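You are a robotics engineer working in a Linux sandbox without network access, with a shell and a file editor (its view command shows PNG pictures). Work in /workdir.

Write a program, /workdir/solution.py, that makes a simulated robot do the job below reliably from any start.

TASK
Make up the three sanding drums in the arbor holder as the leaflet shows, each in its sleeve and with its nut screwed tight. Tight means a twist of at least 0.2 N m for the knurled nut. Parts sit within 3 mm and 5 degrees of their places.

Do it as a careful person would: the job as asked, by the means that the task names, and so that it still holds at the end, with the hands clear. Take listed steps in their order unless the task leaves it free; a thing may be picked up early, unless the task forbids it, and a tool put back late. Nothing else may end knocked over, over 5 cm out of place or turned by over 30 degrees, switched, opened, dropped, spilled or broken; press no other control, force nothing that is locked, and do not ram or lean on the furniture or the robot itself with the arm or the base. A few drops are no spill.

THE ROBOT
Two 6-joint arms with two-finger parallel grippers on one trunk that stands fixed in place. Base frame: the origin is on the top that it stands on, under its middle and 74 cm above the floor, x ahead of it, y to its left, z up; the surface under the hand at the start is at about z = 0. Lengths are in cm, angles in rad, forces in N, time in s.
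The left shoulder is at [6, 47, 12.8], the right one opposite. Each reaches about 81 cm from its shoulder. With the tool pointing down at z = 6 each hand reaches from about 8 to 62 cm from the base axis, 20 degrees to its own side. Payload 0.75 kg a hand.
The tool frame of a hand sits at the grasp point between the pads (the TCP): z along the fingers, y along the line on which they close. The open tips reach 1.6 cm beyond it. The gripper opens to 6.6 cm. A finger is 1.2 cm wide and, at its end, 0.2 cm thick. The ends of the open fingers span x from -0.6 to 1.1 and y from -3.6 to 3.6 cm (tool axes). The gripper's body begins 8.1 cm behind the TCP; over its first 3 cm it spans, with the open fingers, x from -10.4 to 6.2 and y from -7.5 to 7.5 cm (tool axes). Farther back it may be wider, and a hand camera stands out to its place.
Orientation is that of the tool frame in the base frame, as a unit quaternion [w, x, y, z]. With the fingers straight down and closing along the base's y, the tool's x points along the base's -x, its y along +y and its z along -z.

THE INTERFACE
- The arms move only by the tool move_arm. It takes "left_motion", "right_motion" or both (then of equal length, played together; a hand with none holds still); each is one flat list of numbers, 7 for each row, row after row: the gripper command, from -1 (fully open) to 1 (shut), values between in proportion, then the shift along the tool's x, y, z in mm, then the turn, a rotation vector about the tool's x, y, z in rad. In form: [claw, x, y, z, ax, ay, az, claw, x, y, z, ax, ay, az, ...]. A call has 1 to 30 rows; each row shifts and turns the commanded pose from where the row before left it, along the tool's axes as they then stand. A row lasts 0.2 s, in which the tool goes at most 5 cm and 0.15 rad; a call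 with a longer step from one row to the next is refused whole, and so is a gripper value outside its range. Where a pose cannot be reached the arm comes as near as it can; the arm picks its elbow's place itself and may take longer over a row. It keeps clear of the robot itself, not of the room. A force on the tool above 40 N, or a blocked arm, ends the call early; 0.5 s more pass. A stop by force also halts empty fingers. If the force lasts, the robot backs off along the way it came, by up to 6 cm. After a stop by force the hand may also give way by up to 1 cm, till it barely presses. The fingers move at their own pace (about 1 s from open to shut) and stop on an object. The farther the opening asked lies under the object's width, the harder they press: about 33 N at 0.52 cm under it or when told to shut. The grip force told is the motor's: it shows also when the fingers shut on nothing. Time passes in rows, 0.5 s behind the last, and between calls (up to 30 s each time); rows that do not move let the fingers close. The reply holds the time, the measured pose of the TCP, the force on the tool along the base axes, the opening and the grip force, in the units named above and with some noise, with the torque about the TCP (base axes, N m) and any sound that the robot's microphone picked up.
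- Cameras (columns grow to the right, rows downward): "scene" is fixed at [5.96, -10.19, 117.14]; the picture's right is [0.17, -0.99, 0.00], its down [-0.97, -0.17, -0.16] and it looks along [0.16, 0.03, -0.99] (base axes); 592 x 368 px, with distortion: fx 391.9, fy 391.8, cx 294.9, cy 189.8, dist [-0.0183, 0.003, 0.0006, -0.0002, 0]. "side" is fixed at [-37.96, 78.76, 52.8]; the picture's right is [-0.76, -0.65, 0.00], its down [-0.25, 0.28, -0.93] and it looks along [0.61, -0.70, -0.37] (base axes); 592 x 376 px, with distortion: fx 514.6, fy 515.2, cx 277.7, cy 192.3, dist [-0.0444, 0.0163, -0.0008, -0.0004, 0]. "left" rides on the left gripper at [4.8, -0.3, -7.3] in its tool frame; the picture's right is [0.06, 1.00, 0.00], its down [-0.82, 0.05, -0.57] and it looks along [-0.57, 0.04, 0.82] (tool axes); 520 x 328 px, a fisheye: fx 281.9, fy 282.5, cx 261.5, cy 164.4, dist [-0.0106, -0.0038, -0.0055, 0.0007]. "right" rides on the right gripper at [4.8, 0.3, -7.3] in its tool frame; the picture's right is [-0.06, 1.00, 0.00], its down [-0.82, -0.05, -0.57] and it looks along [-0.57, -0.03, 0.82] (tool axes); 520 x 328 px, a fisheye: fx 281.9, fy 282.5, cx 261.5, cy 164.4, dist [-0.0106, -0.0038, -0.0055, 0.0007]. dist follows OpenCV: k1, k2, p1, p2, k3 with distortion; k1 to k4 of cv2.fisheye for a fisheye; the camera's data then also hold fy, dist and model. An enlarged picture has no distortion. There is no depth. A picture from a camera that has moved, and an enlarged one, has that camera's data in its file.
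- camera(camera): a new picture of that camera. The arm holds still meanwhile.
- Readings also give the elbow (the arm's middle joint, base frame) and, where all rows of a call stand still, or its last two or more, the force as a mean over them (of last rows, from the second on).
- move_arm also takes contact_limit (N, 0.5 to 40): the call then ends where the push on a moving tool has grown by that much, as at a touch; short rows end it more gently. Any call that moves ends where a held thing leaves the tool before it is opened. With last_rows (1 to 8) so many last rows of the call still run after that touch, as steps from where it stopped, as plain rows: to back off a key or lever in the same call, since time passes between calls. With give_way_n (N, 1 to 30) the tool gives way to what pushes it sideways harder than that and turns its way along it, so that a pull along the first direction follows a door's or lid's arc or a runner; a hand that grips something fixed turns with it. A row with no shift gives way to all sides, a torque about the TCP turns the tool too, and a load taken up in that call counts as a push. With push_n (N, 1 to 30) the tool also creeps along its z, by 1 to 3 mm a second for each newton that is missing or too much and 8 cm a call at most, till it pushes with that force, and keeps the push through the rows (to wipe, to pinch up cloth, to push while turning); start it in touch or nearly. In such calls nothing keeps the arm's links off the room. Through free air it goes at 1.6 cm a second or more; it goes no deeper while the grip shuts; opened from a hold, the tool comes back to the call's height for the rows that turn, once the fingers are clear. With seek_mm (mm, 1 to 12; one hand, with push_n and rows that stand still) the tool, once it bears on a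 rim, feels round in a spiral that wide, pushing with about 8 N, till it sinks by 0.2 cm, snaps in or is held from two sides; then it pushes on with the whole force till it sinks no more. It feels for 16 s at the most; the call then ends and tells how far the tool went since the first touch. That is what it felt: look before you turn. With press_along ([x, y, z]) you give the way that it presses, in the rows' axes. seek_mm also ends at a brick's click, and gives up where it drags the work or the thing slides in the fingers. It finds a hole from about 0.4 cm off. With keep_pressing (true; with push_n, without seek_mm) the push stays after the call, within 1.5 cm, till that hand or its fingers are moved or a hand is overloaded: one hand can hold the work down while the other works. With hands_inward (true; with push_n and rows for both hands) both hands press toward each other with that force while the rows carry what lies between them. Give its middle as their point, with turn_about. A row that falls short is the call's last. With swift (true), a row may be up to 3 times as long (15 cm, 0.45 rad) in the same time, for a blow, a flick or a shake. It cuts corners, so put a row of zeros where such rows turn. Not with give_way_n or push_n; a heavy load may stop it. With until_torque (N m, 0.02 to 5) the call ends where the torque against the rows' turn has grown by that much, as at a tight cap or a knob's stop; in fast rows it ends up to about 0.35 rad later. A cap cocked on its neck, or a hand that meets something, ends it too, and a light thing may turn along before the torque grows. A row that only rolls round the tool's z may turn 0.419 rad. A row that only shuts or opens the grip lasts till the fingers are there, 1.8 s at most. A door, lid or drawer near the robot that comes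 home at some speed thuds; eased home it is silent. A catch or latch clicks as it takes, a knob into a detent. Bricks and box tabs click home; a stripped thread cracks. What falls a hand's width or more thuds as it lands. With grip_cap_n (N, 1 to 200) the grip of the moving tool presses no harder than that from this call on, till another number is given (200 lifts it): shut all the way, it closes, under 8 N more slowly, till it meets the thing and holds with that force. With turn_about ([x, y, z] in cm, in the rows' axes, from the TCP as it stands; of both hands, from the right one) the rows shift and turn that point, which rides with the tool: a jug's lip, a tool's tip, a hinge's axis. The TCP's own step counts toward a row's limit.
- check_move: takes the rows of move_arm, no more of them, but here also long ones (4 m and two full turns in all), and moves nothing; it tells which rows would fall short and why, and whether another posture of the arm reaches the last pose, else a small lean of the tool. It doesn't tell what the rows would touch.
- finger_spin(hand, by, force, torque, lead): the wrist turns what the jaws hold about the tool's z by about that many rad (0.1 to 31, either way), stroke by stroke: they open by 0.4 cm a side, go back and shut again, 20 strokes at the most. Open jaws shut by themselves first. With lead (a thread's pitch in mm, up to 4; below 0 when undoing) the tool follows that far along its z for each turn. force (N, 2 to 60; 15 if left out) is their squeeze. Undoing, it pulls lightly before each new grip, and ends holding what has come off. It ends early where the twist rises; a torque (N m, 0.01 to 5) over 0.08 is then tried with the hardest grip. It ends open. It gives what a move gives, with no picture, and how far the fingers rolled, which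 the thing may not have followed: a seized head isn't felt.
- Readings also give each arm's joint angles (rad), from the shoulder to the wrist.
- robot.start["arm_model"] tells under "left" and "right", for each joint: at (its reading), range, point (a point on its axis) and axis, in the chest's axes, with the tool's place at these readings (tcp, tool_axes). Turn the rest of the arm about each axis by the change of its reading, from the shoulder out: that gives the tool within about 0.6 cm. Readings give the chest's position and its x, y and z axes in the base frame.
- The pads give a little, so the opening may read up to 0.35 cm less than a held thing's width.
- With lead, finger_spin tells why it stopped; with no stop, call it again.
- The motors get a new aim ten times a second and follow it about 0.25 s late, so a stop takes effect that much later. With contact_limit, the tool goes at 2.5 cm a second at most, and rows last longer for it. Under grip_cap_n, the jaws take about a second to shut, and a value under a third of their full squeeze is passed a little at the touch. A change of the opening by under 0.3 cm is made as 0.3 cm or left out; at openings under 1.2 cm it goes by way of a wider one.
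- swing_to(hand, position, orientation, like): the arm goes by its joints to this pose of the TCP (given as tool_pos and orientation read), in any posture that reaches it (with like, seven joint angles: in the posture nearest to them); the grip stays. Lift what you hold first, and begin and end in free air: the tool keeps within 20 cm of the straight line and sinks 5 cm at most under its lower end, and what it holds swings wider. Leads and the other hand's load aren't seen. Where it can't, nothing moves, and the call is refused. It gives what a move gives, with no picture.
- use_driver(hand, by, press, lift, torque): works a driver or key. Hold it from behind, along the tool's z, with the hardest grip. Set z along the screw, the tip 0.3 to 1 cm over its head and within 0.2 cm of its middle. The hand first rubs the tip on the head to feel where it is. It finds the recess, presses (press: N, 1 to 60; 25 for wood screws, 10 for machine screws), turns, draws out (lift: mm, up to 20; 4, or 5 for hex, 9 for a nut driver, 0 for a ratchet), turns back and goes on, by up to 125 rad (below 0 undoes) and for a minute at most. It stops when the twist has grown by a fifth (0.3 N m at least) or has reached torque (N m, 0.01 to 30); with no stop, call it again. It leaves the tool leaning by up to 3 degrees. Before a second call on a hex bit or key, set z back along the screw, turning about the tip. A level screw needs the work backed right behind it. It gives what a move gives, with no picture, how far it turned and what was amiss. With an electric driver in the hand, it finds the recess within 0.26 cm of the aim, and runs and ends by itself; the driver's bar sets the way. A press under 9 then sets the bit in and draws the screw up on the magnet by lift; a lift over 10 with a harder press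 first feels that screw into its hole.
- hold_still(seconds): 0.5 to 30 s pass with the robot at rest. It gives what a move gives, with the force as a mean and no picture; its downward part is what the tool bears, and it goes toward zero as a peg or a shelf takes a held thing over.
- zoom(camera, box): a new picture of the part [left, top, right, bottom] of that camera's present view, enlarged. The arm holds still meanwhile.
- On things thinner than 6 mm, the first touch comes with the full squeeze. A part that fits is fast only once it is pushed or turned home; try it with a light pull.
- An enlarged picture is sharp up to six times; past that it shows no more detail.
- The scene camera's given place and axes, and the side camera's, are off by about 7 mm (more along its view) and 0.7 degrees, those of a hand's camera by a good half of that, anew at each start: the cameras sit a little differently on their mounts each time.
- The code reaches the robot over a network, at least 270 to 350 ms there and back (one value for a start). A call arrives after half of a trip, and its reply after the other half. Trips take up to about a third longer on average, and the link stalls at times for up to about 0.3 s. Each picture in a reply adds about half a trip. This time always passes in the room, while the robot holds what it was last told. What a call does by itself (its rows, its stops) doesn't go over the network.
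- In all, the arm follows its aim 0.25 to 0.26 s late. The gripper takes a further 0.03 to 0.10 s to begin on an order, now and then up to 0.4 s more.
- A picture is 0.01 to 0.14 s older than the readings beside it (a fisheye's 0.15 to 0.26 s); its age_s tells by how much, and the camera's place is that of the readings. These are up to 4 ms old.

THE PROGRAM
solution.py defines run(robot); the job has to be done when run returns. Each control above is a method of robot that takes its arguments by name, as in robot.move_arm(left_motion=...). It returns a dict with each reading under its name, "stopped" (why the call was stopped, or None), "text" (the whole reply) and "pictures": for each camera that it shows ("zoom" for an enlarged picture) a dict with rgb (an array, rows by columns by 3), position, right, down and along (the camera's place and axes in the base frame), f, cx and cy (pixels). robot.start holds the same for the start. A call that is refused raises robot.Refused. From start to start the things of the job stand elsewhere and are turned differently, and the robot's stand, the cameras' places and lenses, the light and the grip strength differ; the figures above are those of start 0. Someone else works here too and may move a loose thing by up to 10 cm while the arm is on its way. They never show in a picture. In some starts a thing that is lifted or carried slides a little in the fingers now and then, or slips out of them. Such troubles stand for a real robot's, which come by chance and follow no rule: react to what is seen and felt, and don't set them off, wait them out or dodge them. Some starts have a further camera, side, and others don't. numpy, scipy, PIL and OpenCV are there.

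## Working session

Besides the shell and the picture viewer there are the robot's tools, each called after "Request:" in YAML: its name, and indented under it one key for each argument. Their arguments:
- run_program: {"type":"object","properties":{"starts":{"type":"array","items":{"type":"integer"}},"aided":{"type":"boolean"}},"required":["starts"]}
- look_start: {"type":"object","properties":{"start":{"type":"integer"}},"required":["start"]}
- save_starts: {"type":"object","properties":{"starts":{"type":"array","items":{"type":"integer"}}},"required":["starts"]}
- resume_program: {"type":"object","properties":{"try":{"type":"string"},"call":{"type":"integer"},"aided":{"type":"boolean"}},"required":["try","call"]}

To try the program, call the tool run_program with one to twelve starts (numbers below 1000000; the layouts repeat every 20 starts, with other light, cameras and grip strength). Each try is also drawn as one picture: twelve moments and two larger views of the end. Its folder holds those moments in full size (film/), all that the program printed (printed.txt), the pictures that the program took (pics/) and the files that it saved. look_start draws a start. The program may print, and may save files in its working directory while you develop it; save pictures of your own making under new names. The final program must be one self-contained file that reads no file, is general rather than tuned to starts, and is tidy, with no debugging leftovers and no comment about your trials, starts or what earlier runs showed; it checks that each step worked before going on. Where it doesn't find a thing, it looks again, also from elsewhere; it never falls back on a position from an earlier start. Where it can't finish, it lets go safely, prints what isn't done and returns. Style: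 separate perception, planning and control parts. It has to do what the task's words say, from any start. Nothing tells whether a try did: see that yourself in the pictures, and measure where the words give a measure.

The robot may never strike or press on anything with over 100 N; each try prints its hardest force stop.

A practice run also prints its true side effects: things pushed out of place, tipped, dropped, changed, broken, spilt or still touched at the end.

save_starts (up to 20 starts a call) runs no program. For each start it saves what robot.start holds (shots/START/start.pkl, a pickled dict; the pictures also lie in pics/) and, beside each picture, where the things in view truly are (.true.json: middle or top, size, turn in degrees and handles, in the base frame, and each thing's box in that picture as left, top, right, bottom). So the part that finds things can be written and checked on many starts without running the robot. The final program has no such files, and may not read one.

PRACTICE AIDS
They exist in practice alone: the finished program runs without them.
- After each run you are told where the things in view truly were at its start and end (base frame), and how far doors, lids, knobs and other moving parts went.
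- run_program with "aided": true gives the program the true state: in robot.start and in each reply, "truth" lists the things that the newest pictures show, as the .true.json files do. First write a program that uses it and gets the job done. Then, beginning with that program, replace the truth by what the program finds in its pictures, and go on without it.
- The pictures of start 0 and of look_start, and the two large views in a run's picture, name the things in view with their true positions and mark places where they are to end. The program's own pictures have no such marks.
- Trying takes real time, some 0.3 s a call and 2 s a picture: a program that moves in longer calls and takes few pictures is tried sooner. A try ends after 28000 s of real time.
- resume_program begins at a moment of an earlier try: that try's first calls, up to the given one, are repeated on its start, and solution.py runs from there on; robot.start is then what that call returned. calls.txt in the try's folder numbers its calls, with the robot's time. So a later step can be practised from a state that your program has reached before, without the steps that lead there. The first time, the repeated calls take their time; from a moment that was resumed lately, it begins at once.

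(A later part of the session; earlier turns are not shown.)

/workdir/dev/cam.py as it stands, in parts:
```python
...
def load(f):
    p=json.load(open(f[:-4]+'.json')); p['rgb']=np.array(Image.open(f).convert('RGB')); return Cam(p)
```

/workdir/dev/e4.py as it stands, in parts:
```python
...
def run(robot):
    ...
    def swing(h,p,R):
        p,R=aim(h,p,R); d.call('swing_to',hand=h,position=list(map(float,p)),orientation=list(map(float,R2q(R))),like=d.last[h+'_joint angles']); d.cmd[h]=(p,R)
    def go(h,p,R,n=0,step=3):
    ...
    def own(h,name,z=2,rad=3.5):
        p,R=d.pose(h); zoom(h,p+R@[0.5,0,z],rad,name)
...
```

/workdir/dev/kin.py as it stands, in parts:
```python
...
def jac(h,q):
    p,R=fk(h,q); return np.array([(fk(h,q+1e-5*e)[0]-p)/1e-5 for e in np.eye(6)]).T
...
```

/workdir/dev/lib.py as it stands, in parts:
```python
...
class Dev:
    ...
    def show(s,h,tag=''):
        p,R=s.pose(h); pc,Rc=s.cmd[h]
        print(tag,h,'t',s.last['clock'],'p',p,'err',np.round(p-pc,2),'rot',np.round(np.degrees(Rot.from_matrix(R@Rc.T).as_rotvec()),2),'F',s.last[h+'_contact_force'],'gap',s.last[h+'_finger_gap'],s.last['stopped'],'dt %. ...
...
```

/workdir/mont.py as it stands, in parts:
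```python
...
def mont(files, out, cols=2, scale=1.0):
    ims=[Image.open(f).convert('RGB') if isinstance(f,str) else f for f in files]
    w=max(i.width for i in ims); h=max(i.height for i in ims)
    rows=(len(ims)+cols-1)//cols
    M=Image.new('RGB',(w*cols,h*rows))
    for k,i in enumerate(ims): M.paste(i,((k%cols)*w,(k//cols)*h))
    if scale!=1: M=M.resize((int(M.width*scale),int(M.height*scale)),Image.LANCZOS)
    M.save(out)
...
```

View /tmp/a.png

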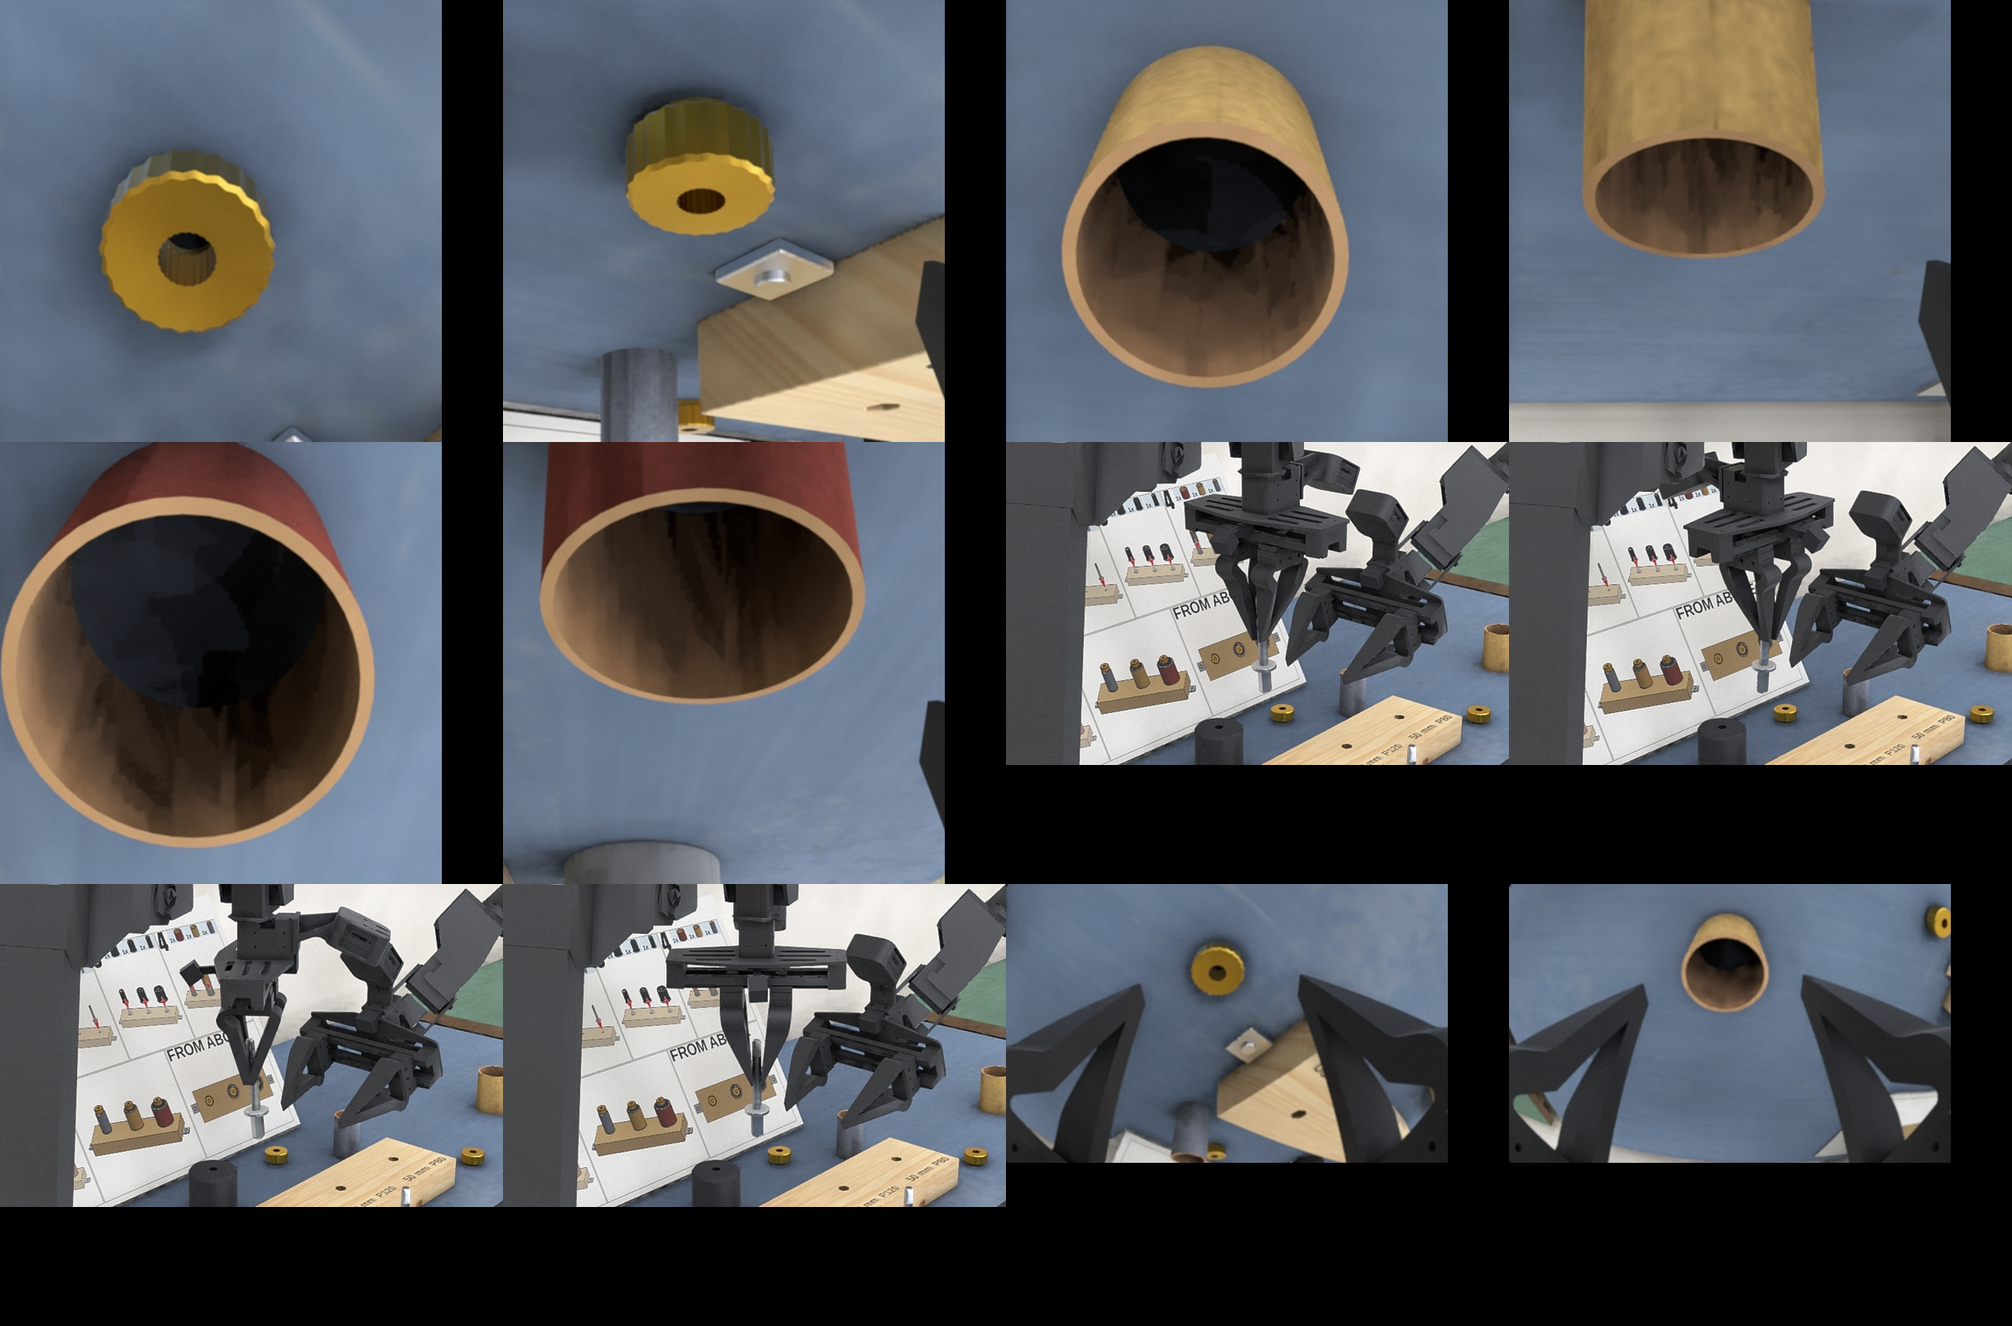

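```bash
mkdir -p /workdir/src; cd /workdir/src; cat > a_base.py <<'EOF'
"""Makes up three sanding drums in the arbor holder: arbors, drums, sleeves, nuts.

Lengths are in cm and angles in rad.  The world frame is the base frame as the scene camera
sees it; each arm is calibrated against the holder, which is screwed to the table.
"""
import itertools
import math
from dataclasses import dataclass, field

import cv2
import numpy as np
from scipy.optimize import least_squares
from scipy.spatial.transform import Rotation

# ======================================================================================
# Geometry
# ======================================================================================

UP = np.array([0.0, 0.0, 1.0])
SIDES = ('left', 'right')


def rot_x(angle):
    c, s = math.cos(angle), math.sin(angle)
    return np.array([[1, 0, 0], [0, c, -s], [0, s, c]])


def rot_y(angle):
    c, s = math.cos(angle), math.sin(angle)
    return np.array([[c, 0, s], [0, 1, 0], [-s, 0, c]])


def rot_z(angle):
    c, s = math.cos(angle), math.sin(angle)
    return np.array([[c, -s, 0], [s, c, 0], [0, 0, 1]])


def from_rotvec(vector):
    return cv2.Rodrigues(np.array(vector, float))[0]


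def to_rotvec(matrix):
    return Rotation.from_matrix(matrix).as_rotvec()


def unit(vectors):
    return vectors / (np.linalg.norm(vectors, axis=-1, keepdims=True) + 1e-12)


def wrap(angle, period=2 * math.pi):
    return (angle + period / 2) % period - period / 2


def span(half_width, step):
    """Evenly spaced values from -half_width to half_width, zero among them."""
    count = int(round(half_width / step))
    return np.arange(-count, count + 1) * step


def turn_between(start, end):
    """The shortest rotation that takes one unit vector to another."""
    axis = np.cross(start, end)
    return from_rotvec(unit(axis) * math.atan2(np.linalg.norm(axis), start @ end))


class Pose:
    """A rigid transform: position p and axes R."""

    def __init__(self, p=(0, 0, 0), R=None):
        self.p = np.array(p, float)
        self.R = np.eye(3) if R is None else R

    def __matmul__(self, other):
        return Pose(self.p + self.R @ other.p, self.R @ other.R)

    def inverse(self):
        return Pose(-self.p @ self.R, self.R.T)

    def outer(self, points):
        """Points of this frame, given in the parent frame."""
        return np.asarray(points, float) @ self.R.T + self.p

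    def inner(self, points):
        """Points of the parent frame, given in this frame."""
        return (np.asarray(points, float) - self.p) @ self.R

    def shifted(self, shift):
        return Pose(self.p + shift, self.R)

    def raised(self, height):
        return self.shifted(UP * height)

    def nudged(self, step):
        """Moved by a shift and a rotation vector, both along its own axes."""
        return self @ Pose(step[:3], from_rotvec(step[3:]))

    def step_to(self, other):
        """The nudge that leads to another pose."""
        return np.r_[self.inner(other.p), to_rotvec(self.R.T @ other.R)]

    def towards(self, other, share):
        return self.nudged(self.step_to(other) * share)

    @property
    def yaw(self):
        return math.atan2(-self.R[0, 1], self.R[1, 1])

    @property
    def tilt(self):
        return math.acos(min(1.0, max(-1.0, self.R[2, 2])))


def flat_pose(x, y, z=0.0, yaw=0.0):
    return Pose((x, y, z), rot_z(yaw))


def hand_down(yaw, pitch=0.0):
    """Tool axes with the fingers down; a pitch leans the fingers away from the camera's side."""
    return rot_z(yaw) @ np.diag([-1.0, 1.0, -1.0]) @ rot_y(-pitch)


EOF
cat > b_shapes.py <<'EOF'
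# ======================================================================================
# Shapes of the things
# ======================================================================================

ANY_EDGE, WOOD_EDGE, HOLE_EDGE, DARK_EDGE = range(4)


@dataclass
class Outline:
    """Sample points on the edges of a shape, with the way along and out of each edge."""
    points: np.ndarray
    along: np.ndarray
    outward: np.ndarray
    cue: np.ndarray
    group: np.ndarray

    def __getitem__(self, keep):
        return Outline(self.points[keep], self.along[keep], self.outward[keep], self.cue[keep],
                       self.group[keep])


def join(outlines):
    """One outline from several; each keeps a group number of its own."""
    return Outline(*(np.concatenate([getattr(o, name) for o in outlines])
                     for name in ('points', 'along', 'outward', 'cue')),
                   np.concatenate([np.full(len(o.cue), k) for k, o in enumerate(outlines)]))


def line_edge(start, end, outward, spacing, cue=ANY_EDGE, trim=0.0):
    start, end = np.array(start, float), np.array(end, float)
    count = max(2, int(np.linalg.norm(end - start) / spacing))
    share = trim + (1 - 2 * trim) * (np.arange(count) + 0.5) / count
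    return Outline(start + share[:, None] * (end - start), np.tile(unit(end - start), (count, 1)),
                   np.tile(np.array(outward, float), (count, 1)), np.full(count, cue),
                   np.zeros(count, int))


def ring_edge(radius, height, spacing, cue=ANY_EDGE):
    count = max(16, int(2 * math.pi * radius / spacing))
    angle = np.arange(count) * 2 * math.pi / count
    out = np.c_[np.cos(angle), np.sin(angle), np.zeros(count)]
    return Outline(out * radius + UP * height, np.cross(UP, out), out, np.full(count, cue),
                   np.zeros(count, int))


def hexagon(apothem, height, turn=0.0):
    """Corners of a hexagon; unturned, a corner lies on the x axis."""
    angle = turn + np.arange(7) * math.pi / 3
    radius = apothem / math.cos(math.pi / 6)
    return np.c_[radius * np.cos(angle), radius * np.sin(angle), np.full(7, height)]


class Block:
    """A wooden block, perhaps with hexagonal holes in its top."""

    def __init__(self, low, high, holes=(), apothem=0.0):
        self.low, self.high = np.array(low, float), np.array(high, float)
        self.holes, self.apothem = holes, apothem
        self.spacing = 0.25

    def outline(self, eye):
        edges = []
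        for axis, sides in itertools.product(range(3), itertools.product((0, 1), repeat=2)):
            start, outward, facing = self.low.copy(), np.zeros(3), []
            for other, side in zip([k for k in range(3) if k != axis], sides):
                start[other] = (self.low, self.high)[side][other]
                outward[other] = 2 * side - 1
                facing.append((eye[other] - start[other]) * outward[other] > 0)
            if facing[0] != facing[1]:
                end = start.copy()
                end[axis] = self.high[axis]
                edges.append(line_edge(start, end, outward, self.spacing, WOOD_EDGE))
        for y in self.holes:
            corners = hexagon(self.apothem, 0.0)
            for a, b in zip(corners[:-1], corners[1:]):
                centre = np.array([0, y, self.high[2]])
                edges.append(line_edge(centre + a, centre + b, a + b, 0.2, HOLE_EDGE, 0.15))
        return join(edges)

    def distance(self, points):
        beyond = np.maximum(self.low - points, points - self.high)
        return np.linalg.norm(np.maximum(beyond, 0), axis=-1) + np.minimum(beyond.max(-1), 0)


class Turned:
    """A solid of revolution about z, with its foot at z = 0.

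    profile: (height, radius) from the foot up; bore: the radius of a hole through it;
    rings: the (height, radius) of edges that show; walls: (from, to, radius) of outlines that show.
    """

    def __init__(self, profile, bore, rings, walls, spacing):
        self.heights, self.radii = np.array(profile, float).T
        self.bore, self.rings, self.walls, self.spacing = bore, rings, walls, spacing
        self.height, self.radius = self.heights[-1], self.radii.max()

    def outline(self, eye):
        edges = [ring_edge(radius, height, self.spacing) for height, radius in self.rings]
        edges += self.straight_edges(eye)
        outline = join(edges)
        return outline[~self.hides(eye, outline.points)]

    def straight_edges(self, eye):
        edges, bearing, away = [], math.atan2(eye[1], eye[0]), math.hypot(eye[0], eye[1])
        for (low, high, radius), side in itertools.product(self.walls, (-1, 1)):
            if away > radius * 1.05:
                out = rot_z(bearing + side * math.acos(radius / away))[:, 0]
                edges.append(line_edge(out * radius + UP * low, out * radius + UP * high, out,
                                       self.spacing))
        return edges

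    def hides(self, eye, points, margin=-0.02):
        """Which of the points lie behind the solid, seen from the eye."""
        way = unit(eye - points)
        middle = np.maximum(np.sum((UP * self.height / 2 - points) * way, axis=1), 0)
        extent = math.hypot(self.height / 2, self.radius) + 0.3
        first = np.maximum(middle - extent, 0.05)[:, None]
        travel = first + np.linspace(0, 1, 90) ** 1.5 * ((middle + extent)[:, None] - first)
        probes = points[:, None] + travel[..., None] * way[:, None]
        z, r = probes[..., 2], np.hypot(probes[..., 0], probes[..., 1])
        return np.any((z > -margin) & (z < self.height + margin) & (r > self.bore - margin)
                      & (r < np.interp(z, self.heights, self.radii) + margin), axis=1)

    def distance(self, points):
        radial = np.hypot(points[..., 0], points[..., 1]) - self.radius
        axial = np.maximum(-points[..., 2], points[..., 2] - self.height)
        return (np.hypot(np.maximum(radial, 0), np.maximum(axial, 0))
                + np.minimum(np.maximum(radial, axial), 0))


HOLDER_TOP = 3.1
HOLE_PITCH = 9.5
HOLES = {'small': HOLE_PITCH, 'medium': 0.0, 'large': -HOLE_PITCH}
HOLDER = Block((-5.1, -14, 0), (3.9, 14, HOLDER_TOP), tuple(HOLES.values()), 0.53)
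FILLED_HOLDER = Block(HOLDER.low, HOLDER.high)
RACK = Block((-1.8, -8, 0), (1.8, 8, 2.8))
RACK_SLOTS = (5.5, 0.0, -5.5)

SHANK, COLLAR, SHAFT_RADIUS = 2.4, 0.3, 0.4
ARBOR = Turned([(0, 0.43), (0.15, 0.5), (SHANK, 0.5), (SHANK, 1.1), (SHANK + COLLAR, 1.1),
                (SHANK + COLLAR, SHAFT_RADIUS), (9.1, SHAFT_RADIUS), (9.2, 0.3)], -1.0,
               [(SHANK + COLLAR, 1.1), (SHANK, 1.1), (9.2, 0.3)],
               [(SHANK + COLLAR, 9.1, SHAFT_RADIUS)], 0.08)
DRUM_HEIGHT, SLEEVE_HEIGHT, NUT_HEIGHT = 5.3, 5.0, 1.4


def drum_shape(radius):
    flange, lip, bevel = radius + 0.25, 0.3, 0.25
    return Turned([(0, flange), (lip, flange), (lip, radius), (DRUM_HEIGHT - bevel, radius),
                   (DRUM_HEIGHT, radius - bevel)], 0.45,
                  [(lip, flange), (lip, radius), (DRUM_HEIGHT, radius - bevel), (DRUM_HEIGHT, 0.45)],
                  [(lip, DRUM_HEIGHT - bevel, radius)], 0.12)


def sleeve_shape(radius):
    inner, outer = radius + 0.05, radius + 0.25
    return Turned([(0, outer), (SLEEVE_HEIGHT, outer)], inner,
                  [(0, outer), (SLEEVE_HEIGHT, outer), (SLEEVE_HEIGHT, inner)],
                  [(0, SLEEVE_HEIGHT, outer)], 0.12)


DRUM_RADII = {'small': 1.25, 'medium': 1.9, 'large': 2.5}
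NUT = Turned([(0, 1.28), (1.33, 1.28), (NUT_HEIGHT, 1.22)], 0.43,
             [(NUT_HEIGHT, 1.25), (NUT_HEIGHT, 0.43)], [(0.3, 1.3, 1.28)], 0.07)


EOF
cat > c_vision.py <<'EOF'
# ======================================================================================
# Perception: pictures and the fitting of shapes to them
# ======================================================================================

class Picture:
    """A picture with its lens; 'given' is the camera's pose as told, 'pose' the best known one."""

    def __init__(self, shot):
        self.colours = cv2.GaussianBlur(np.asarray(shot['rgb'], np.float32), (0, 0), 0.7)
        axes = np.array([shot['right'], shot['down'], shot['along']], float).T
        self.given = self.pose = Pose(shot['position'], Rotation.from_matrix(axes).as_matrix())
        self.focal = np.array([shot['f'], shot.get('fy', shot['f'])], float)
        self.centre = np.array([shot['cx'], shot['cy']], float)
        self.size = np.array(self.colours.shape[1::-1])
        self.fisheye = shot.get('model') == 'fisheye'
        self.dist = shot.get('dist')
        self.screens = []

    def project(self, points):
        local = self.pose.inner(points)
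        x, y, z = local[..., 0], local[..., 1], local[..., 2]
        if self.fisheye:
            radius = np.hypot(x, y) + 1e-9
            angle = np.minimum(np.arctan2(radius, z), 1.5)
            gain = angle * np.polyval([*self.dist[::-1], 1], angle ** 2) / radius
            x, y = x * gain, y * gain
        else:
            x, y = x / np.maximum(z, 1e-3), y / np.maximum(z, 1e-3)
            if self.dist is not None:
                k1, k2, p1, p2, k3 = self.dist
                r2 = np.minimum(x * x + y * y, 2.0)
                gain = 1 + r2 * (k1 + r2 * (k2 + r2 * k3))
                x, y = (x * gain + 2 * p1 * x * y + p2 * (r2 + 2 * x * x),
                        y * gain + 2 * p2 * x * y + p1 * (r2 + 2 * y * y))
        return np.stack([x, y], axis=-1) * self.focal + self.centre

    def scale_at(self, point):
        """Pixels per cm at a point."""
        return self.focal[0] / np.linalg.norm(point - self.pose.p, axis=-1)

    def holds(self, pixels, margin=0):
        return np.all((pixels >= margin) & (pixels <= self.size - 1 - margin), axis=-1)

    def sees(self, points):
        """Which points are in the picture and not behind a known thing."""
        seen = self.holds(self.project(points), 3)
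        for shape, pose in self.screens:
            seen &= ~shape.hides(pose.inner(self.pose.p), pose.inner(points), 0.12)
        return seen

    def box_round(self, points, margin):
        """The part of the picture that holds the points, for an enlargement."""
        pixels = self.project(points)
        low = np.clip(pixels.min(0) - margin, 0, self.size - 21)
        high = np.clip(pixels.max(0) + margin, low + 20, self.size)
        return [float(v) for v in (*low, *high)]


def sample(image, pixels):
    """The image's values at a two-dimensional array of pixel places."""
    chunks = [cv2.remap(image, np.ascontiguousarray(pixels[k:k + 30000], np.float32), None,
                        cv2.INTER_LINEAR, borderMode=cv2.BORDER_REPLICATE)
              for k in range(0, len(pixels), 30000)]
    return np.concatenate(chunks)


def warmth(colours):
    """Above zero for wood and brass, below zero for the table."""
    return (colours[..., 0] - colours[..., 2]) / (colours[..., 0] + colours[..., 2] + 10)


def edge_normals(picture, pose, outline):
    """Where the outline's points show, and the outward normals of its edges there."""
    pixels = picture.project(pose.outer(outline.points))
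    along = picture.project(pose.outer(outline.points + outline.along * 0.01)) - pixels
    normals = unit(np.c_[-along[:, 1], along[:, 0]])
    out = picture.project(pose.outer(outline.points + outline.outward * 0.01)) - pixels
    return pixels, normals * np.where(np.sum(normals * out, axis=1) < 0, -1, 1)[:, None]


def match_edges(picture, pose, outline, reach):
    """Finds, within reach (pixels) of each outline point, the edge that answers to its cue."""
    pixels, normals = edge_normals(picture, pose, outline)
    offsets = span(reach + 4, 0.5)
    places = pixels[:, None] + offsets[:, None] * normals[:, None]
    along = np.c_[-normals[:, 1], normals[:, 0]][:, None]
    profile = sum(sample(picture.colours, places + k * along) for k in (-1, 0, 1)) / 3
    inside, outside = profile[:, :-12], profile[:, 12:]
    step = profile[:, 8:-4] - profile[:, 4:-8]
    offsets, places = offsets[6:-6], places[:, 6:-6]
    cue = outline.cue[:, None]
    brighter = step.mean(-1)
    strength = np.select([cue == ANY_EDGE, cue == WOOD_EDGE],
                         [np.linalg.norm(step, axis=-1) / math.sqrt(3), -brighter], brighter)
    fitting = np.select(
        [cue == WOOD_EDGE, cue == HOLE_EDGE, cue == DARK_EDGE],
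        [(warmth(inside) - warmth(outside) > 0.24) & (warmth(outside) < -0.04),
         inside.mean(-1) < 0.6 * outside.mean(-1), inside.mean(-1) < 0.8 * outside.mean(-1)], True)
    before, here, after = strength[:, :-2], strength[:, 1:-1], strength[:, 2:]
    level = (inside.mean(-1) + outside.mean(-1))[:, 1:-1] / 2
    peak = ((here >= before) & (here > after) & (here > 2.0 + 0.025 * level) & fitting[:, 1:-1]
            & picture.holds(places[:, 1:-1], 3))
    merit = np.where(peak, np.sqrt(np.abs(here)) / (1 + (offsets[1:-1] / reach) ** 2), 0)
    rows, best = np.arange(len(pixels)), merit.argmax(axis=1)
    a, b, c = before[rows, best], here[rows, best], after[rows, best]
    offset = offsets[1:-1][best] + 0.25 * np.clip((a - c) / (a - 2 * b + c - 1e-6), -1, 1)
    return pixels + normals * offset[:, None], normals, peak[rows, best]


@dataclass
class Fit:
    """A fitted pose, what the pictures alone tell about it, and how well they bear it out."""
    pose: Pose
    information: np.ndarray
    gradient: np.ndarray
    expected: int
    found: int

    @property
    def support(self):
        return self.found / max(self.expected, 1)


def visible_outline(picture, shape, pose):
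    outline = shape.outline(pose.inner(picture.pose.p))
    return outline[picture.sees(pose.outer(outline.points))]


def fit_shape(pictures, shape, start, spread, reaches, prior=None):
    """Fits a shape's pose to the edges in the pictures.

    spread: how far the pose may be from the prior (six sigmas along the shape's axes, or a
    covariance); reaches: how far (cm) edges are looked for, round by round.
    """
    spread = np.asarray(spread, float)
    stiffness = np.linalg.inv(spread if spread.ndim == 2 else np.diag(spread ** 2))
    prior, pose = prior or start, start
    fit = Fit(pose, np.zeros((6, 6)), np.zeros(6), 0, 0)
    for reach in reaches:
        matches, expected = [], 0
        for picture in pictures:
            outline = visible_outline(picture, shape, pose)
            if len(outline.cue):
                scale = np.median(picture.scale_at(pose.outer(outline.points)))
                width = max(2.0, reach * scale)
                edges, normals, found = match_edges(picture, pose, outline, width)
                matches.append((picture, outline.points[found], edges[found], normals[found], width))
                expected += len(found)
        if sum(len(m[1]) for m in matches) < 8:
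            return Fit(pose, np.zeros((6, 6)), np.zeros(6), expected, 0)
        widths = np.concatenate([np.full(len(m[1]), m[4]) for m in matches])

        def misses(at):
            return np.concatenate([np.sum((pic.project(at.outer(points)) - edges) * normals, axis=1)
                                   for pic, points, edges, normals, _ in matches])

        for _ in range(4):
            miss = misses(pose)
            slope = np.stack([misses(pose.nudged(k * 1e-4)) - miss for k in np.eye(6)], 1) * 1e4
            weight = 1 / (1 + (miss / (0.25 * widths)) ** 2) / (0.35 * widths) ** 2
            information, gradient = slope.T @ (slope * weight[:, None]), slope.T @ (miss * weight)
            step = np.linalg.solve(information + stiffness, stiffness @ pose.step_to(prior) - gradient)
            pose = pose.nudged(step)
        close = np.abs(miss + slope @ step) < np.maximum(1.0, 0.4 * widths)
        fit = Fit(pose, information, gradient + information @ step, expected, int(close.sum()))
    return fit


def edge_scores(picture, shape, pose, steps, blur):
    """How well the shape's edges lie on the picture's, for each nudge of the pose."""
    outline = visible_outline(picture, shape, pose)
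    if len(outline.cue) < 10:
        return np.zeros(len(steps))
    outline = outline[::max(1, len(outline.cue) // 150)]
    _, normals = edge_normals(picture, pose, outline)
    sigma = max(0.6, blur * np.median(picture.scale_at(pose.outer(outline.points))))
    shades = np.log(picture.colours + 25)
    dx, dy = (cv2.Sobel(shades, cv2.CV_32F, *order) for order in ((1, 0), (0, 1)))
    tensor = np.dstack([(dx * dx - dy * dy).sum(-1), (2 * dx * dy).sum(-1)])
    size = np.linalg.norm(tensor, axis=-1, keepdims=True)
    tensor = cv2.GaussianBlur(tensor / (size + 0.15), (0, 0), sigma)
    doubled = np.c_[normals[:, 0] ** 2 - normals[:, 1] ** 2, 2 * normals[:, 0] * normals[:, 1]]
    pixels = picture.project(pose.outer(nudge_points(outline.points, steps)))
    return np.mean(np.sum(sample(tensor, pixels) * doubled, axis=-1) * picture.holds(pixels), axis=1)


def nudge_points(points, steps):
    """The points as they lie after each of the nudges."""
    turns = Rotation.from_rotvec(steps[:, 3:]).as_matrix()
    return np.einsum('kij,nj->kni', turns, points) + steps[:, None, :3]


def nudge_grid(x=(0,), y=(0,), z=(0,), about_x=(0,), about_y=(0,), about_z=(0,)):
    return np.stack(np.meshgrid(x, y, z, about_x, about_y, about_z), axis=-1).reshape(-1, 6).astype(float)


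EOF
cat > d_arm.py <<'EOF'
# ======================================================================================
# Perception: where an arm and its camera truly are
# ======================================================================================

class Linkage:
    """The kinematics of one arm as its motors read it, with six joint angles."""

    MOVING = [0, 1, 3, 4, 5, 6]
    FLANGE = np.array([[0.0, 0, 1], [0, 1, 0], [-1, 0, 0]])

    def __init__(self, start, side):
        model = start['arm_model'][side]
        points, axes = np.array(model['point']), np.array(model['axis'])
        at = np.array(model['at'])[self.MOVING]
        mirror = np.sign(axes[0, 2])
        self.signs = np.array([mirror, 1, 1, mirror, 1, mirror])
        self.limits = np.sort(np.array(model['range'])[self.MOVING] * self.signs[:, None], axis=1)
        self.shoulder = points[1] + np.array(start['chest position'])
        self.upper_arm = (points[3] - points[1]) @ (rot_z(at[0] * mirror) @ rot_y(at[1]))
        self.forearm = np.linalg.norm(points[5] - points[3])
        self.hand = np.linalg.norm(np.array(model['tcp']) - points[5])
        self.upper_length = np.linalg.norm(self.upper_arm)
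        self.crank = math.atan2(self.upper_arm[0], self.upper_arm[2])

    def elbow(self, q):
        return self.shoulder + rot_z(q[0]) @ rot_y(q[1]) @ self.upper_arm

    def tool(self, q):
        forearm = rot_z(q[0]) @ rot_y(q[1] + q[2] - math.pi / 2)
        axes = forearm @ rot_x(q[3]) @ rot_y(q[4]) @ rot_x(q[5]) @ self.FLANGE
        return Pose(self.elbow(q) + forearm[:, 0] * self.forearm + axes[:, 2] * self.hand, axes)

    def joints(self, tool):
        """The elbow-up joint angles of a tool pose, or None out of reach."""
        wrist = tool.p - tool.R[:, 2] * self.hand - self.shoulder
        out, far, upper = math.hypot(wrist[0], wrist[1]), np.linalg.norm(wrist), self.upper_length
        if not 5 < far < upper + self.forearm:
            return None
        lean = (math.atan2(out, wrist[2])
                - math.acos((upper ** 2 + far ** 2 - self.forearm ** 2) / (2 * upper * far)))
        waist, lift = math.atan2(wrist[1], wrist[0]), lean - self.crank
        bend = math.atan2(out - upper * math.sin(lean), wrist[2] - upper * math.cos(lean)) - lift
        m = (rot_z(waist) @ rot_y(lift + bend - math.pi / 2)).T @ tool.R @ self.FLANGE.T
        return np.array([waist, lift, bend, math.atan2(m[1, 0], -m[2, 0]),
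                         math.acos(min(1.0, max(-1.0, m[0, 0]))), math.atan2(m[0, 1], m[0, 2])])

    def jacobian(self, q, point=(0, 0, 0)):
        """How a point that rides with the tool moves with each joint."""
        here = self.tool(q).outer(point)
        return np.array([self.tool(q + k * 1e-5).outer(point) - here for k in np.eye(6)]).T * 1e5

    def read(self, angles, position):
        """Joint angles from a reading, sharpened by the more finely read tool position."""
        q = np.array(angles)[self.MOVING] * self.signs
        slope = self.jacobian(q)
        return q + slope.T @ np.linalg.solve(slope @ slope.T + 150 * np.eye(3),
                                             np.array(position) - self.tool(q).p)


class Calibration:
    """The true poses of a tool and its camera, from the joint readings.

    The unknowns are the pose of the arm's foot, the joints' zero errors, the sag of the links
    and the seat of the camera.  They are fitted to all views of the holder so far.
    """

    FOOT, ZEROS, SEAT, SAG = slice(0, 6), slice(6, 12), slice(12, 18), slice(18, 21)
    SPREAD = np.r_[2.0, 2.0, 0.5, 0.005, 0.005, 0.03, 0.001, 0.02, 0.02, 0.06, 0.06, 0.06,
                   0.5, 0.5, 0.5, 0.008, 0.008, 0.008, 0.01, 0.01, 0.01]
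    SCATTER = np.diag(np.r_[[0.012] * 3, [0.0005] * 3] ** 2)

    def __init__(self, linkage, mount):
        self.linkage, self.mount = linkage, mount
        self.values = np.zeros(len(self.SPREAD))
        self.covariance = np.diag(self.SPREAD ** 2)
        self.views = []

    def joint_errors(self, q, values):
        upper, fore = math.sin(q[1] + self.linkage.crank), math.sin(q[1] + q[2])
        hand = math.sin(q[1] + q[2] + q[4])
        sag = values[self.SAG]
        return values[self.ZEROS] + [0, sag[0] * (upper - 0.5), sag[1] * (fore - 1), 0, sag[2] * hand, 0]

    def foot(self, values):
        shoulder = Pose(self.linkage.shoulder)
        return shoulder.nudged(values[self.FOOT]) @ shoulder.inverse()

    def tool(self, q, values=None):
        values = self.values if values is None else values
        return self.foot(values) @ self.linkage.tool(q + self.joint_errors(q, values))

    def seat(self, values=None):
        """The camera's pose in the tool frame."""
        return self.mount.nudged((self.values if values is None else values)[self.SEAT])

    def camera(self, q, values=None):
        return self.tool(q, values) @ self.seat(values)

    def joints(self, tool):
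        """The readings at which the tool truly has this pose, or None out of reach."""
        true = self.linkage.joints(self.foot(self.values).inverse() @ tool)
        if true is None:
            return None
        return true - self.joint_errors(true - self.values[self.ZEROS], self.values)

    def joints_of(self, picture):
        return self.linkage.joints(picture.given @ self.mount.inverse())

    def spread_of(self, q, thing):
        """The covariance of where a thing that stands at a known pose seems to be."""
        seen = self.camera(q).inverse() @ thing
        slope = np.array([thing.step_to(self.camera(q, self.values + k * 1e-5) @ seen)
                          for k in np.eye(len(self.values))]).T * 1e5
        return slope @ self.covariance @ slope.T

    def add_view(self, q, holder, fit):
        """Takes in a fit of the holder, made with the camera's pose as known so far."""
        information = fit.information + 1e-6 * np.eye(6)
        seen = self.camera(q).inverse() @ fit.pose
        lever = self.lever(seen)
        covariance = np.linalg.inv(information) + lever @ self.SCATTER @ lever.T
        whiten = np.linalg.cholesky(np.linalg.inv(covariance)).T
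        self.views.append((q, seen, holder, whiten, np.linalg.solve(information, fit.gradient)))
        self.refit()

    @staticmethod
    def lever(seen):
        """How a nudge of the camera shows as a nudge of a thing that it sees."""
        return np.array([seen.step_to(Pose().nudged(k * 1e-5) @ seen) for k in np.eye(6)]).T * 1e5

    def misses(self, values):
        each = [whiten @ (seen.step_to(self.camera(q, values).inverse() @ holder) + offset)
                for q, seen, holder, whiten, offset in self.views]
        return np.concatenate([*each, values / self.SPREAD])

    def refit(self):
        result = least_squares(self.misses, self.values, x_scale=self.SPREAD, loss='soft_l1',
                               f_scale=3.0, max_nfev=5)
        self.values = result.x
        self.covariance = np.linalg.inv(result.jac.T @ result.jac + np.diag(0.1 / self.SPREAD ** 2))


EOF
cd ../dev; cat > load.py <<'EOF'
import glob,sys,pickle
from PIL import Image
sys.path.insert(0,'/workdir'); from mont import mont
def trace(*a,**k): pass
for _f in sorted(glob.glob('/workdir/src/*.py')): exec(compile(open(_f).read(),_f,'exec'))
np.set_printoptions(precision=2,suppress=True,linewidth=180)
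def overlay(pic,items,sc=1,crop=None):
    im=cv2.resize(np.clip(pic.colours,0,255).astype(np.uint8),None,fx=sc,fy=sc,interpolation=cv2.INTER_CUBIC)
    for shape,pose in items:
        o=visible_outline(pic,shape,pose)
        if not len(o.cue): continue
        e,n,f=match_edges(pic,pose,o,2); px=pic.project(pose.outer(o.points)); f&=np.linalg.norm(e-px,axis=1)<1.0
        for p,k in zip(px,f):
            x,y=((p+.5)*sc).astype(int); im[y:y+2,x:x+2]=(0,255,0) if k else (255,0,0)
    im=Image.fromarray(im)
    return im.crop(crop) if crop else im
EOF
cat > t1.py <<'EOF'
from load import *
import time
res={}
for st in (0,5,9):
    start,LOG=pickle.load(open(f'../runs/005_start{st}/log.pkl','rb'))
    ar=[t for t in start['truth'] if t['name']=='arbor']
    H=flat_pose(ar[0]['centre'][0]+12.1,np.mean([a['centre'][1] for a in ar])-12.5)
    for h in SIDES:
        L=Linkage(start,h); V=[(Picture(r['pictures'][h]),L.read(LOG[i-1][3][h+'_joint angles'],LOG[i-1][3][h+'_tool_pos'])) for i,(n,tag,kw,r) in enumerate(LOG) if n=='camera' and tag[0]==h]
        ms=np.array([Pose().step_to(L.tool(q).inverse()@p.given) for p,q in V]); mount=Pose().nudged(ms.mean(0))
        C=Calibration(L,mount); t=time.time(); errs=[]
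        for k,(p,_) in enumerate(V):
            q=C.joints_of(p); p.pose=C.camera(q); S=C.spread_of(q,H)+np.diag([.03]*3+[.002]*3)**2
            sig=math.sqrt(np.trace(S[:3,:3])+100*np.trace(S[3:,3:]))
            f=fit_shape([p],HOLDER,H,S,[r for r in (3,2,1.2,.7,.4,.2) if r<3*sig]+[.15,.05,.05])
            errs.append(np.r_[H.step_to(f.pose)*[10,10,10,57,57,57],f.support]); C.add_view(q,H,f)
        errs=np.array(errs); m=C.misses(C.values)[:-21].reshape(-1,6)
        print(st,h,'t',round(time.time()-t),'mount sd',ms.std(0)*[10,10,10,57,57,57],'pred err',errs[8:,:6].std(0),'sup',errs[:,6].min().round(2),'chi',m.std(0))
        print('    ',C.values[:3],np.degrees(C.values[3:12]),C.values[12:15],np.degrees(C.values[15:]))
        res[st,h]=(mount.p,mount.R,C.values)
print('sd',np.sqrt(np.diag(C.covariance))*100); print(ms.mean(0).tolist(),L.upper_arm,L.forearm,L.hand,L.shoulder)
pickle.dump(res,open('/tmp/t1.pkl','wb'))
EOF
python3 t1.py
```

```text
0 left t 6 mount sd [0.24 0.24 0.14 0.05 0.04 0.04] pred err [0.21 0.15 0.16 0.02 0.04 0.03] sup 0.53 chi [0.61 0.75 0.77 0.54 0.41 0.6 ]
     [0.63 0.37 0.05] [-0.31  0.34  0.99  0.   -0.36  0.46 -3.22  1.06  0.07] [ 0.16  0.19 -0.47] [-0.18  0.16  0.1   0.01 -0.18 -0.03]
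0 right t 6 mount sd [0.14 0.23 0.14 0.05 0.05 0.04] pred err [0.21 0.12 0.14 0.03 0.02 0.03] sup 0.35 chi [0.79 0.61 0.71 0.6  0.42 0.68]
     [-1.    0.08 -0.16] [ 0.01  0.01 -0.02 -0.    0.08 -0.12 -0.11 -2.66  1.01] [ 0.38 -0.11  0.15] [-0.49  0.04  0.02  0.01  0.21 -0.1 ]
5 left t 5 mount sd [0.25 0.22 0.19 0.04 0.04 0.05] pred err [0.25 0.18 0.23 0.04 0.04 0.03] sup 0.58 chi [0.84 0.77 1.23 0.76 0.56 0.55]
     [ 0.42 -0.29 -0.3 ] [-0.    0.44 -0.72 -0.   -0.13 -0.45  2.43  1.78  2.31] [ 0.26  0.24 -0.26] [-0.33  0.17  0.15 -0.07 -0.13 -0.14]
5 right t 5 mount sd [0.18 0.28 0.17 0.04 0.06 0.04] pred err [0.14 0.2  0.16 0.03 0.03 0.04] sup 0.66 chi [0.66 0.74 0.83 0.51 0.46 0.81]
     [-0.5   0.13  0.05] [-0.02 -0.12  0.19  0.   -0.16  0.93 -0.74 -2.8   1.9 ] [0.59 0.2  0.54] [-0.12  0.27  0.18  0.03  0.18 -0.08]
9 left t 5 mount sd [0.26 0.22 0.18 0.04 0.04 0.04] pred err [0.11 0.18 0.16 0.03 0.03 0.03] sup 0.7 chi [0.58 0.81 0.82 0.56 0.45 0.62]
     [-0.51 -0.13 -0.06] [ 0.15 -0.02 -1.22 -0.    0.49 -0.56  3.52 -0.83  2.43] [-0.52 -0.41  0.46] [-0.24 -0.3  -0.11 -0.07  0.03 -0.12]
9 right t 5 mount sd [0.23 0.19 0.13 0.04 0.05 0.04] pred err [0.15 0.17 0.12 0.03 0.03 0.03] sup 0.62 chi [0.71 0.81 0.63 0.44 0.49 0.64]
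     [-0.22  0.13 -0.28] [ 0.03  0.43  0.7   0.   -0.45  0.01 -1.84 -0.78 -1.73] [-0.06 -0.44  0.38] [-0.09 -0.05 -0.06  0.03  0.25 -0.24]
sd [6.89 4.22 7.53 0.29 0.19 0.15 0.1  0.38 0.18 0.05 0.13 0.76 3.96 2.9  3.81 0.07 0.44 0.62 0.1  0.64 0.2 ]
[4.785857431171828, 0.2654274597687145, -7.343455507016784, -0.4686160588752802, -0.49941438315138975, 1.5751674382799372] [ 5.95  0.   30.01] 29.999313325474635 19.976288444052862 [  5.99 -46.98  12.79]
```

```bash
cd /workdir/dev; cat > t2.py <<'EOF'
from load import *
res=pickle.load(open('/tmp/t1.pkl','rb'))
start,LOG=pickle.load(open('../runs/008_start0/log.pkl','rb'))
C={}
for h in SIDES:
    C[h]=Calibration(Linkage(start,h),Pose(*res[0,h][:2])); C[h].values=res[0,h][2]
Z={}
for i,(n,tag,kw,r) in enumerate(LOG):
    if n=='zoom' and kw['camera'] in SIDES:
        h=kw['camera']; ps=[Picture(LOG[i-1][3]['pictures'][h]),Picture(r['pictures']['zoom'])]
        for p in ps: q=C[h].joints_of(p); p.pose=C[h].camera(q)
        Z[tag]=(ps,C[h].tool(q))
def dims(make,x0,obs,iters=3):
    """obs: list of (pictures, pose, spread)"""
    x=np.array(x0,float); poses=[o[1] for o in obs]
    for it in range(iters):
        M=[]
        for k,(ps,p0,sp) in enumerate(obs):
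            sh=make(x); poses[k]=fit_shape(ps,sh,poses[k],sp,(.3,.15,.08,.04) if it==0 else (.05,.03),prior=p0).pose
            for p in ps:
                eye=poses[k].inner(p.pose.p); full=join([ring_edge(r,z,sh.spacing) for z,r in sh.rings]+sh.straight_edges(eye))
                o=full[~sh.hides(eye,full.points)]; o=o[p.sees(poses[k].outer(o.points))]
                e,n,f=match_edges(p,poses[k],o,max(2,(.1 if it==0 else .04)*p.scale_at(poses[k].p))); M.append((k,p,o[f],e[f],n[f]))
        sh0=make(x)
        def res_(y):
            sh=make(y[:len(x)]); dr=[(b[0]-a[0],b[1]-a[1]) for a,b in zip(sh0.rings,sh.rings)]+[(0,b[2]-a[2]) for a,b in zip(sh0.walls,sh.walls) for _ in (0,1)]; dr=np.array(dr); out=[]
            for k,p,o,e,n in M:
                P=o.points+dr[o.group,:1]*UP+dr[o.group,1:]*o.outward
                out.append(np.sum((p.project(poses[k].nudged(y[len(x)+6*k:][:6]).outer(P))-e)*n,1))
            for k,(ps,p0,sp) in enumerate(obs): out.append(p0.step_to(poses[k].nudged(y[len(x)+6*k:][:6]))/np.array(sp)*2)
            return np.r_[np.concatenate(out),(y[:len(x)]-x0)*5]
        r=least_squares(res_,np.r_[x,np.zeros(6*len(obs))],loss='cauchy',f_scale=.7,max_nfev=20); x=r.x[:len(x)]
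        poses=[p.nudged(r.x[len(x)+6*k:][:6]) for k,p in enumerate(poses)]
    return x,poses
if __name__=='__main__':
    ims=[]; flat=[1,1,.05,.003,.003,.001]
    mk=lambda x: Turned([(0,x[0]+.03),(1.4,x[0]+.03)],x[1],[(1.4,x[0]),(1.4,x[1]),(x[2],x[3])],[],.05)
    x,P=dims(mk,[1.25,.43,.3,1.28],[(Z['nut'][0][1:]+Z['nut_side'][0][1:],flat_pose(19,-26.4),[1,1,.3,.003,.003,.001])]); print('nut',x.round(3).tolist(),P[0].p)
    ims+=[overlay(Z[k][0][1],[(mk(x),P[0])],crop=(60,80,400,420)) for k in ('nut','nut_side')]
    mk=lambda x: Turned([(0,x[0]),(x[2],x[0])],x[1],[(0,x[0]),(x[2],x[0]),(x[2],x[1])],[(0,x[2],x[0])],.1)
    for k,p,x0 in (('sleeve',(25.6,-42.7),[2.15,1.95,5]),('lsleeve',(.7,-31.4),[2.75,2.55,5])):
        x,P=dims(mk,x0,[(Z[k][0]+Z[k+'_side'][0],flat_pose(*p),[1,1,.3,.01,.01,.001])]); print(k,x.round(3).tolist(),P[0].p,np.degrees(P[0].tilt))
    mk=lambda x: Turned([(0,.5),(2.4,.5),(2.4,x[0]),(2.7,x[0]),(2.7,x[1]),(x[3]-.1,x[1]),(x[3],x[2])],-1,[(2.7,x[0]),(x[3],x[2])],[(2.7,x[3]-.1,x[1])],.05)
    ps=[Z[k][0][1] for k in ('fingers','shut','over_arbor')]
    x,P=dims(mk,[1.1,.4,.3,9.2],[(ps,flat_pose(10.5,12,.4),[1,1,.3,.003,.003,.001])]); print('arbor',x.round(3).tolist(),P[0].p)
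    ims.append(overlay(ps[2],[(mk(x),P[0])],crop=(100,120,440,460)))
    for k in ('arbor0','arbor1'):
        ps,T=Z[k]; p0=P[0] if k=='arbor0' else T@G
        f=fit_shape(ps[1:],mk(x),p0,[.5,.5,.5,.05,.05,.001],(.3,.15,.08,.04)); G=T.inverse()@f.pose; print(k,G.p,G.R[:,2],f.support,f.pose.p)
    ims.append(overlay(ps[1],[(mk(x),f.pose)],crop=(80,170,420,510)))
    ps,T=Z['fingers']; p=ps[1]
    def back(p,T,uv,y):
        d=p.pose.R@np.r_[(np.array(uv)-p.centre)/p.focal,1]; o=T.inner(p.pose.p); d=T.R.T@d; return o+d*(y-o[1])/d[1]
    for uv,y in (((100,197),-3.3),((105,230),-3.3),((55,350),-3.3),((343,209),3.3),((337,240),3.3),((378,360),3.3)): print(back(p,T,np.array(uv)/.9,y))
    print(C['left'].seat().p)
    mont(ims,'/tmp/a.png',4,1.2)
EOF
python3 t2.py
```

```text
nut [1.266, 0.47, 0.3, 1.28] [ 18.92 -26.37  -0.02]
sleeve [2.137, 1.923, 5.016] [ 25.6  -42.69  -0.09] 0.18226635446412898
lsleeve [2.809, 2.592, 5.105] [  0.69 -31.21  -0.43] 0.2004821404910655
arbor [1.095, 0.401, 0.345, 9.154] [10.57 11.97  0.34]
arbor0 [0.04 0.07 6.87] [-0.03 -0.01 -1.  ] 0.6481927710843374 [10.49 11.88  0.2 ]
arbor1 [-0.46  0.04  6.82] [ 0.07 -0.   -1.  ] 0.5531400966183575 [10.46 11.81  8.96]
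[ 0.78 -3.3   1.6 ]
[-0.22 -3.3   1.61]
[-0.79 -3.3  -2.46]
[0.75 3.3  1.73]
[-0.14  3.3   1.58]
[-0.7   3.3  -2.47]
[ 4.92 -0.16 -7.8 ]
```

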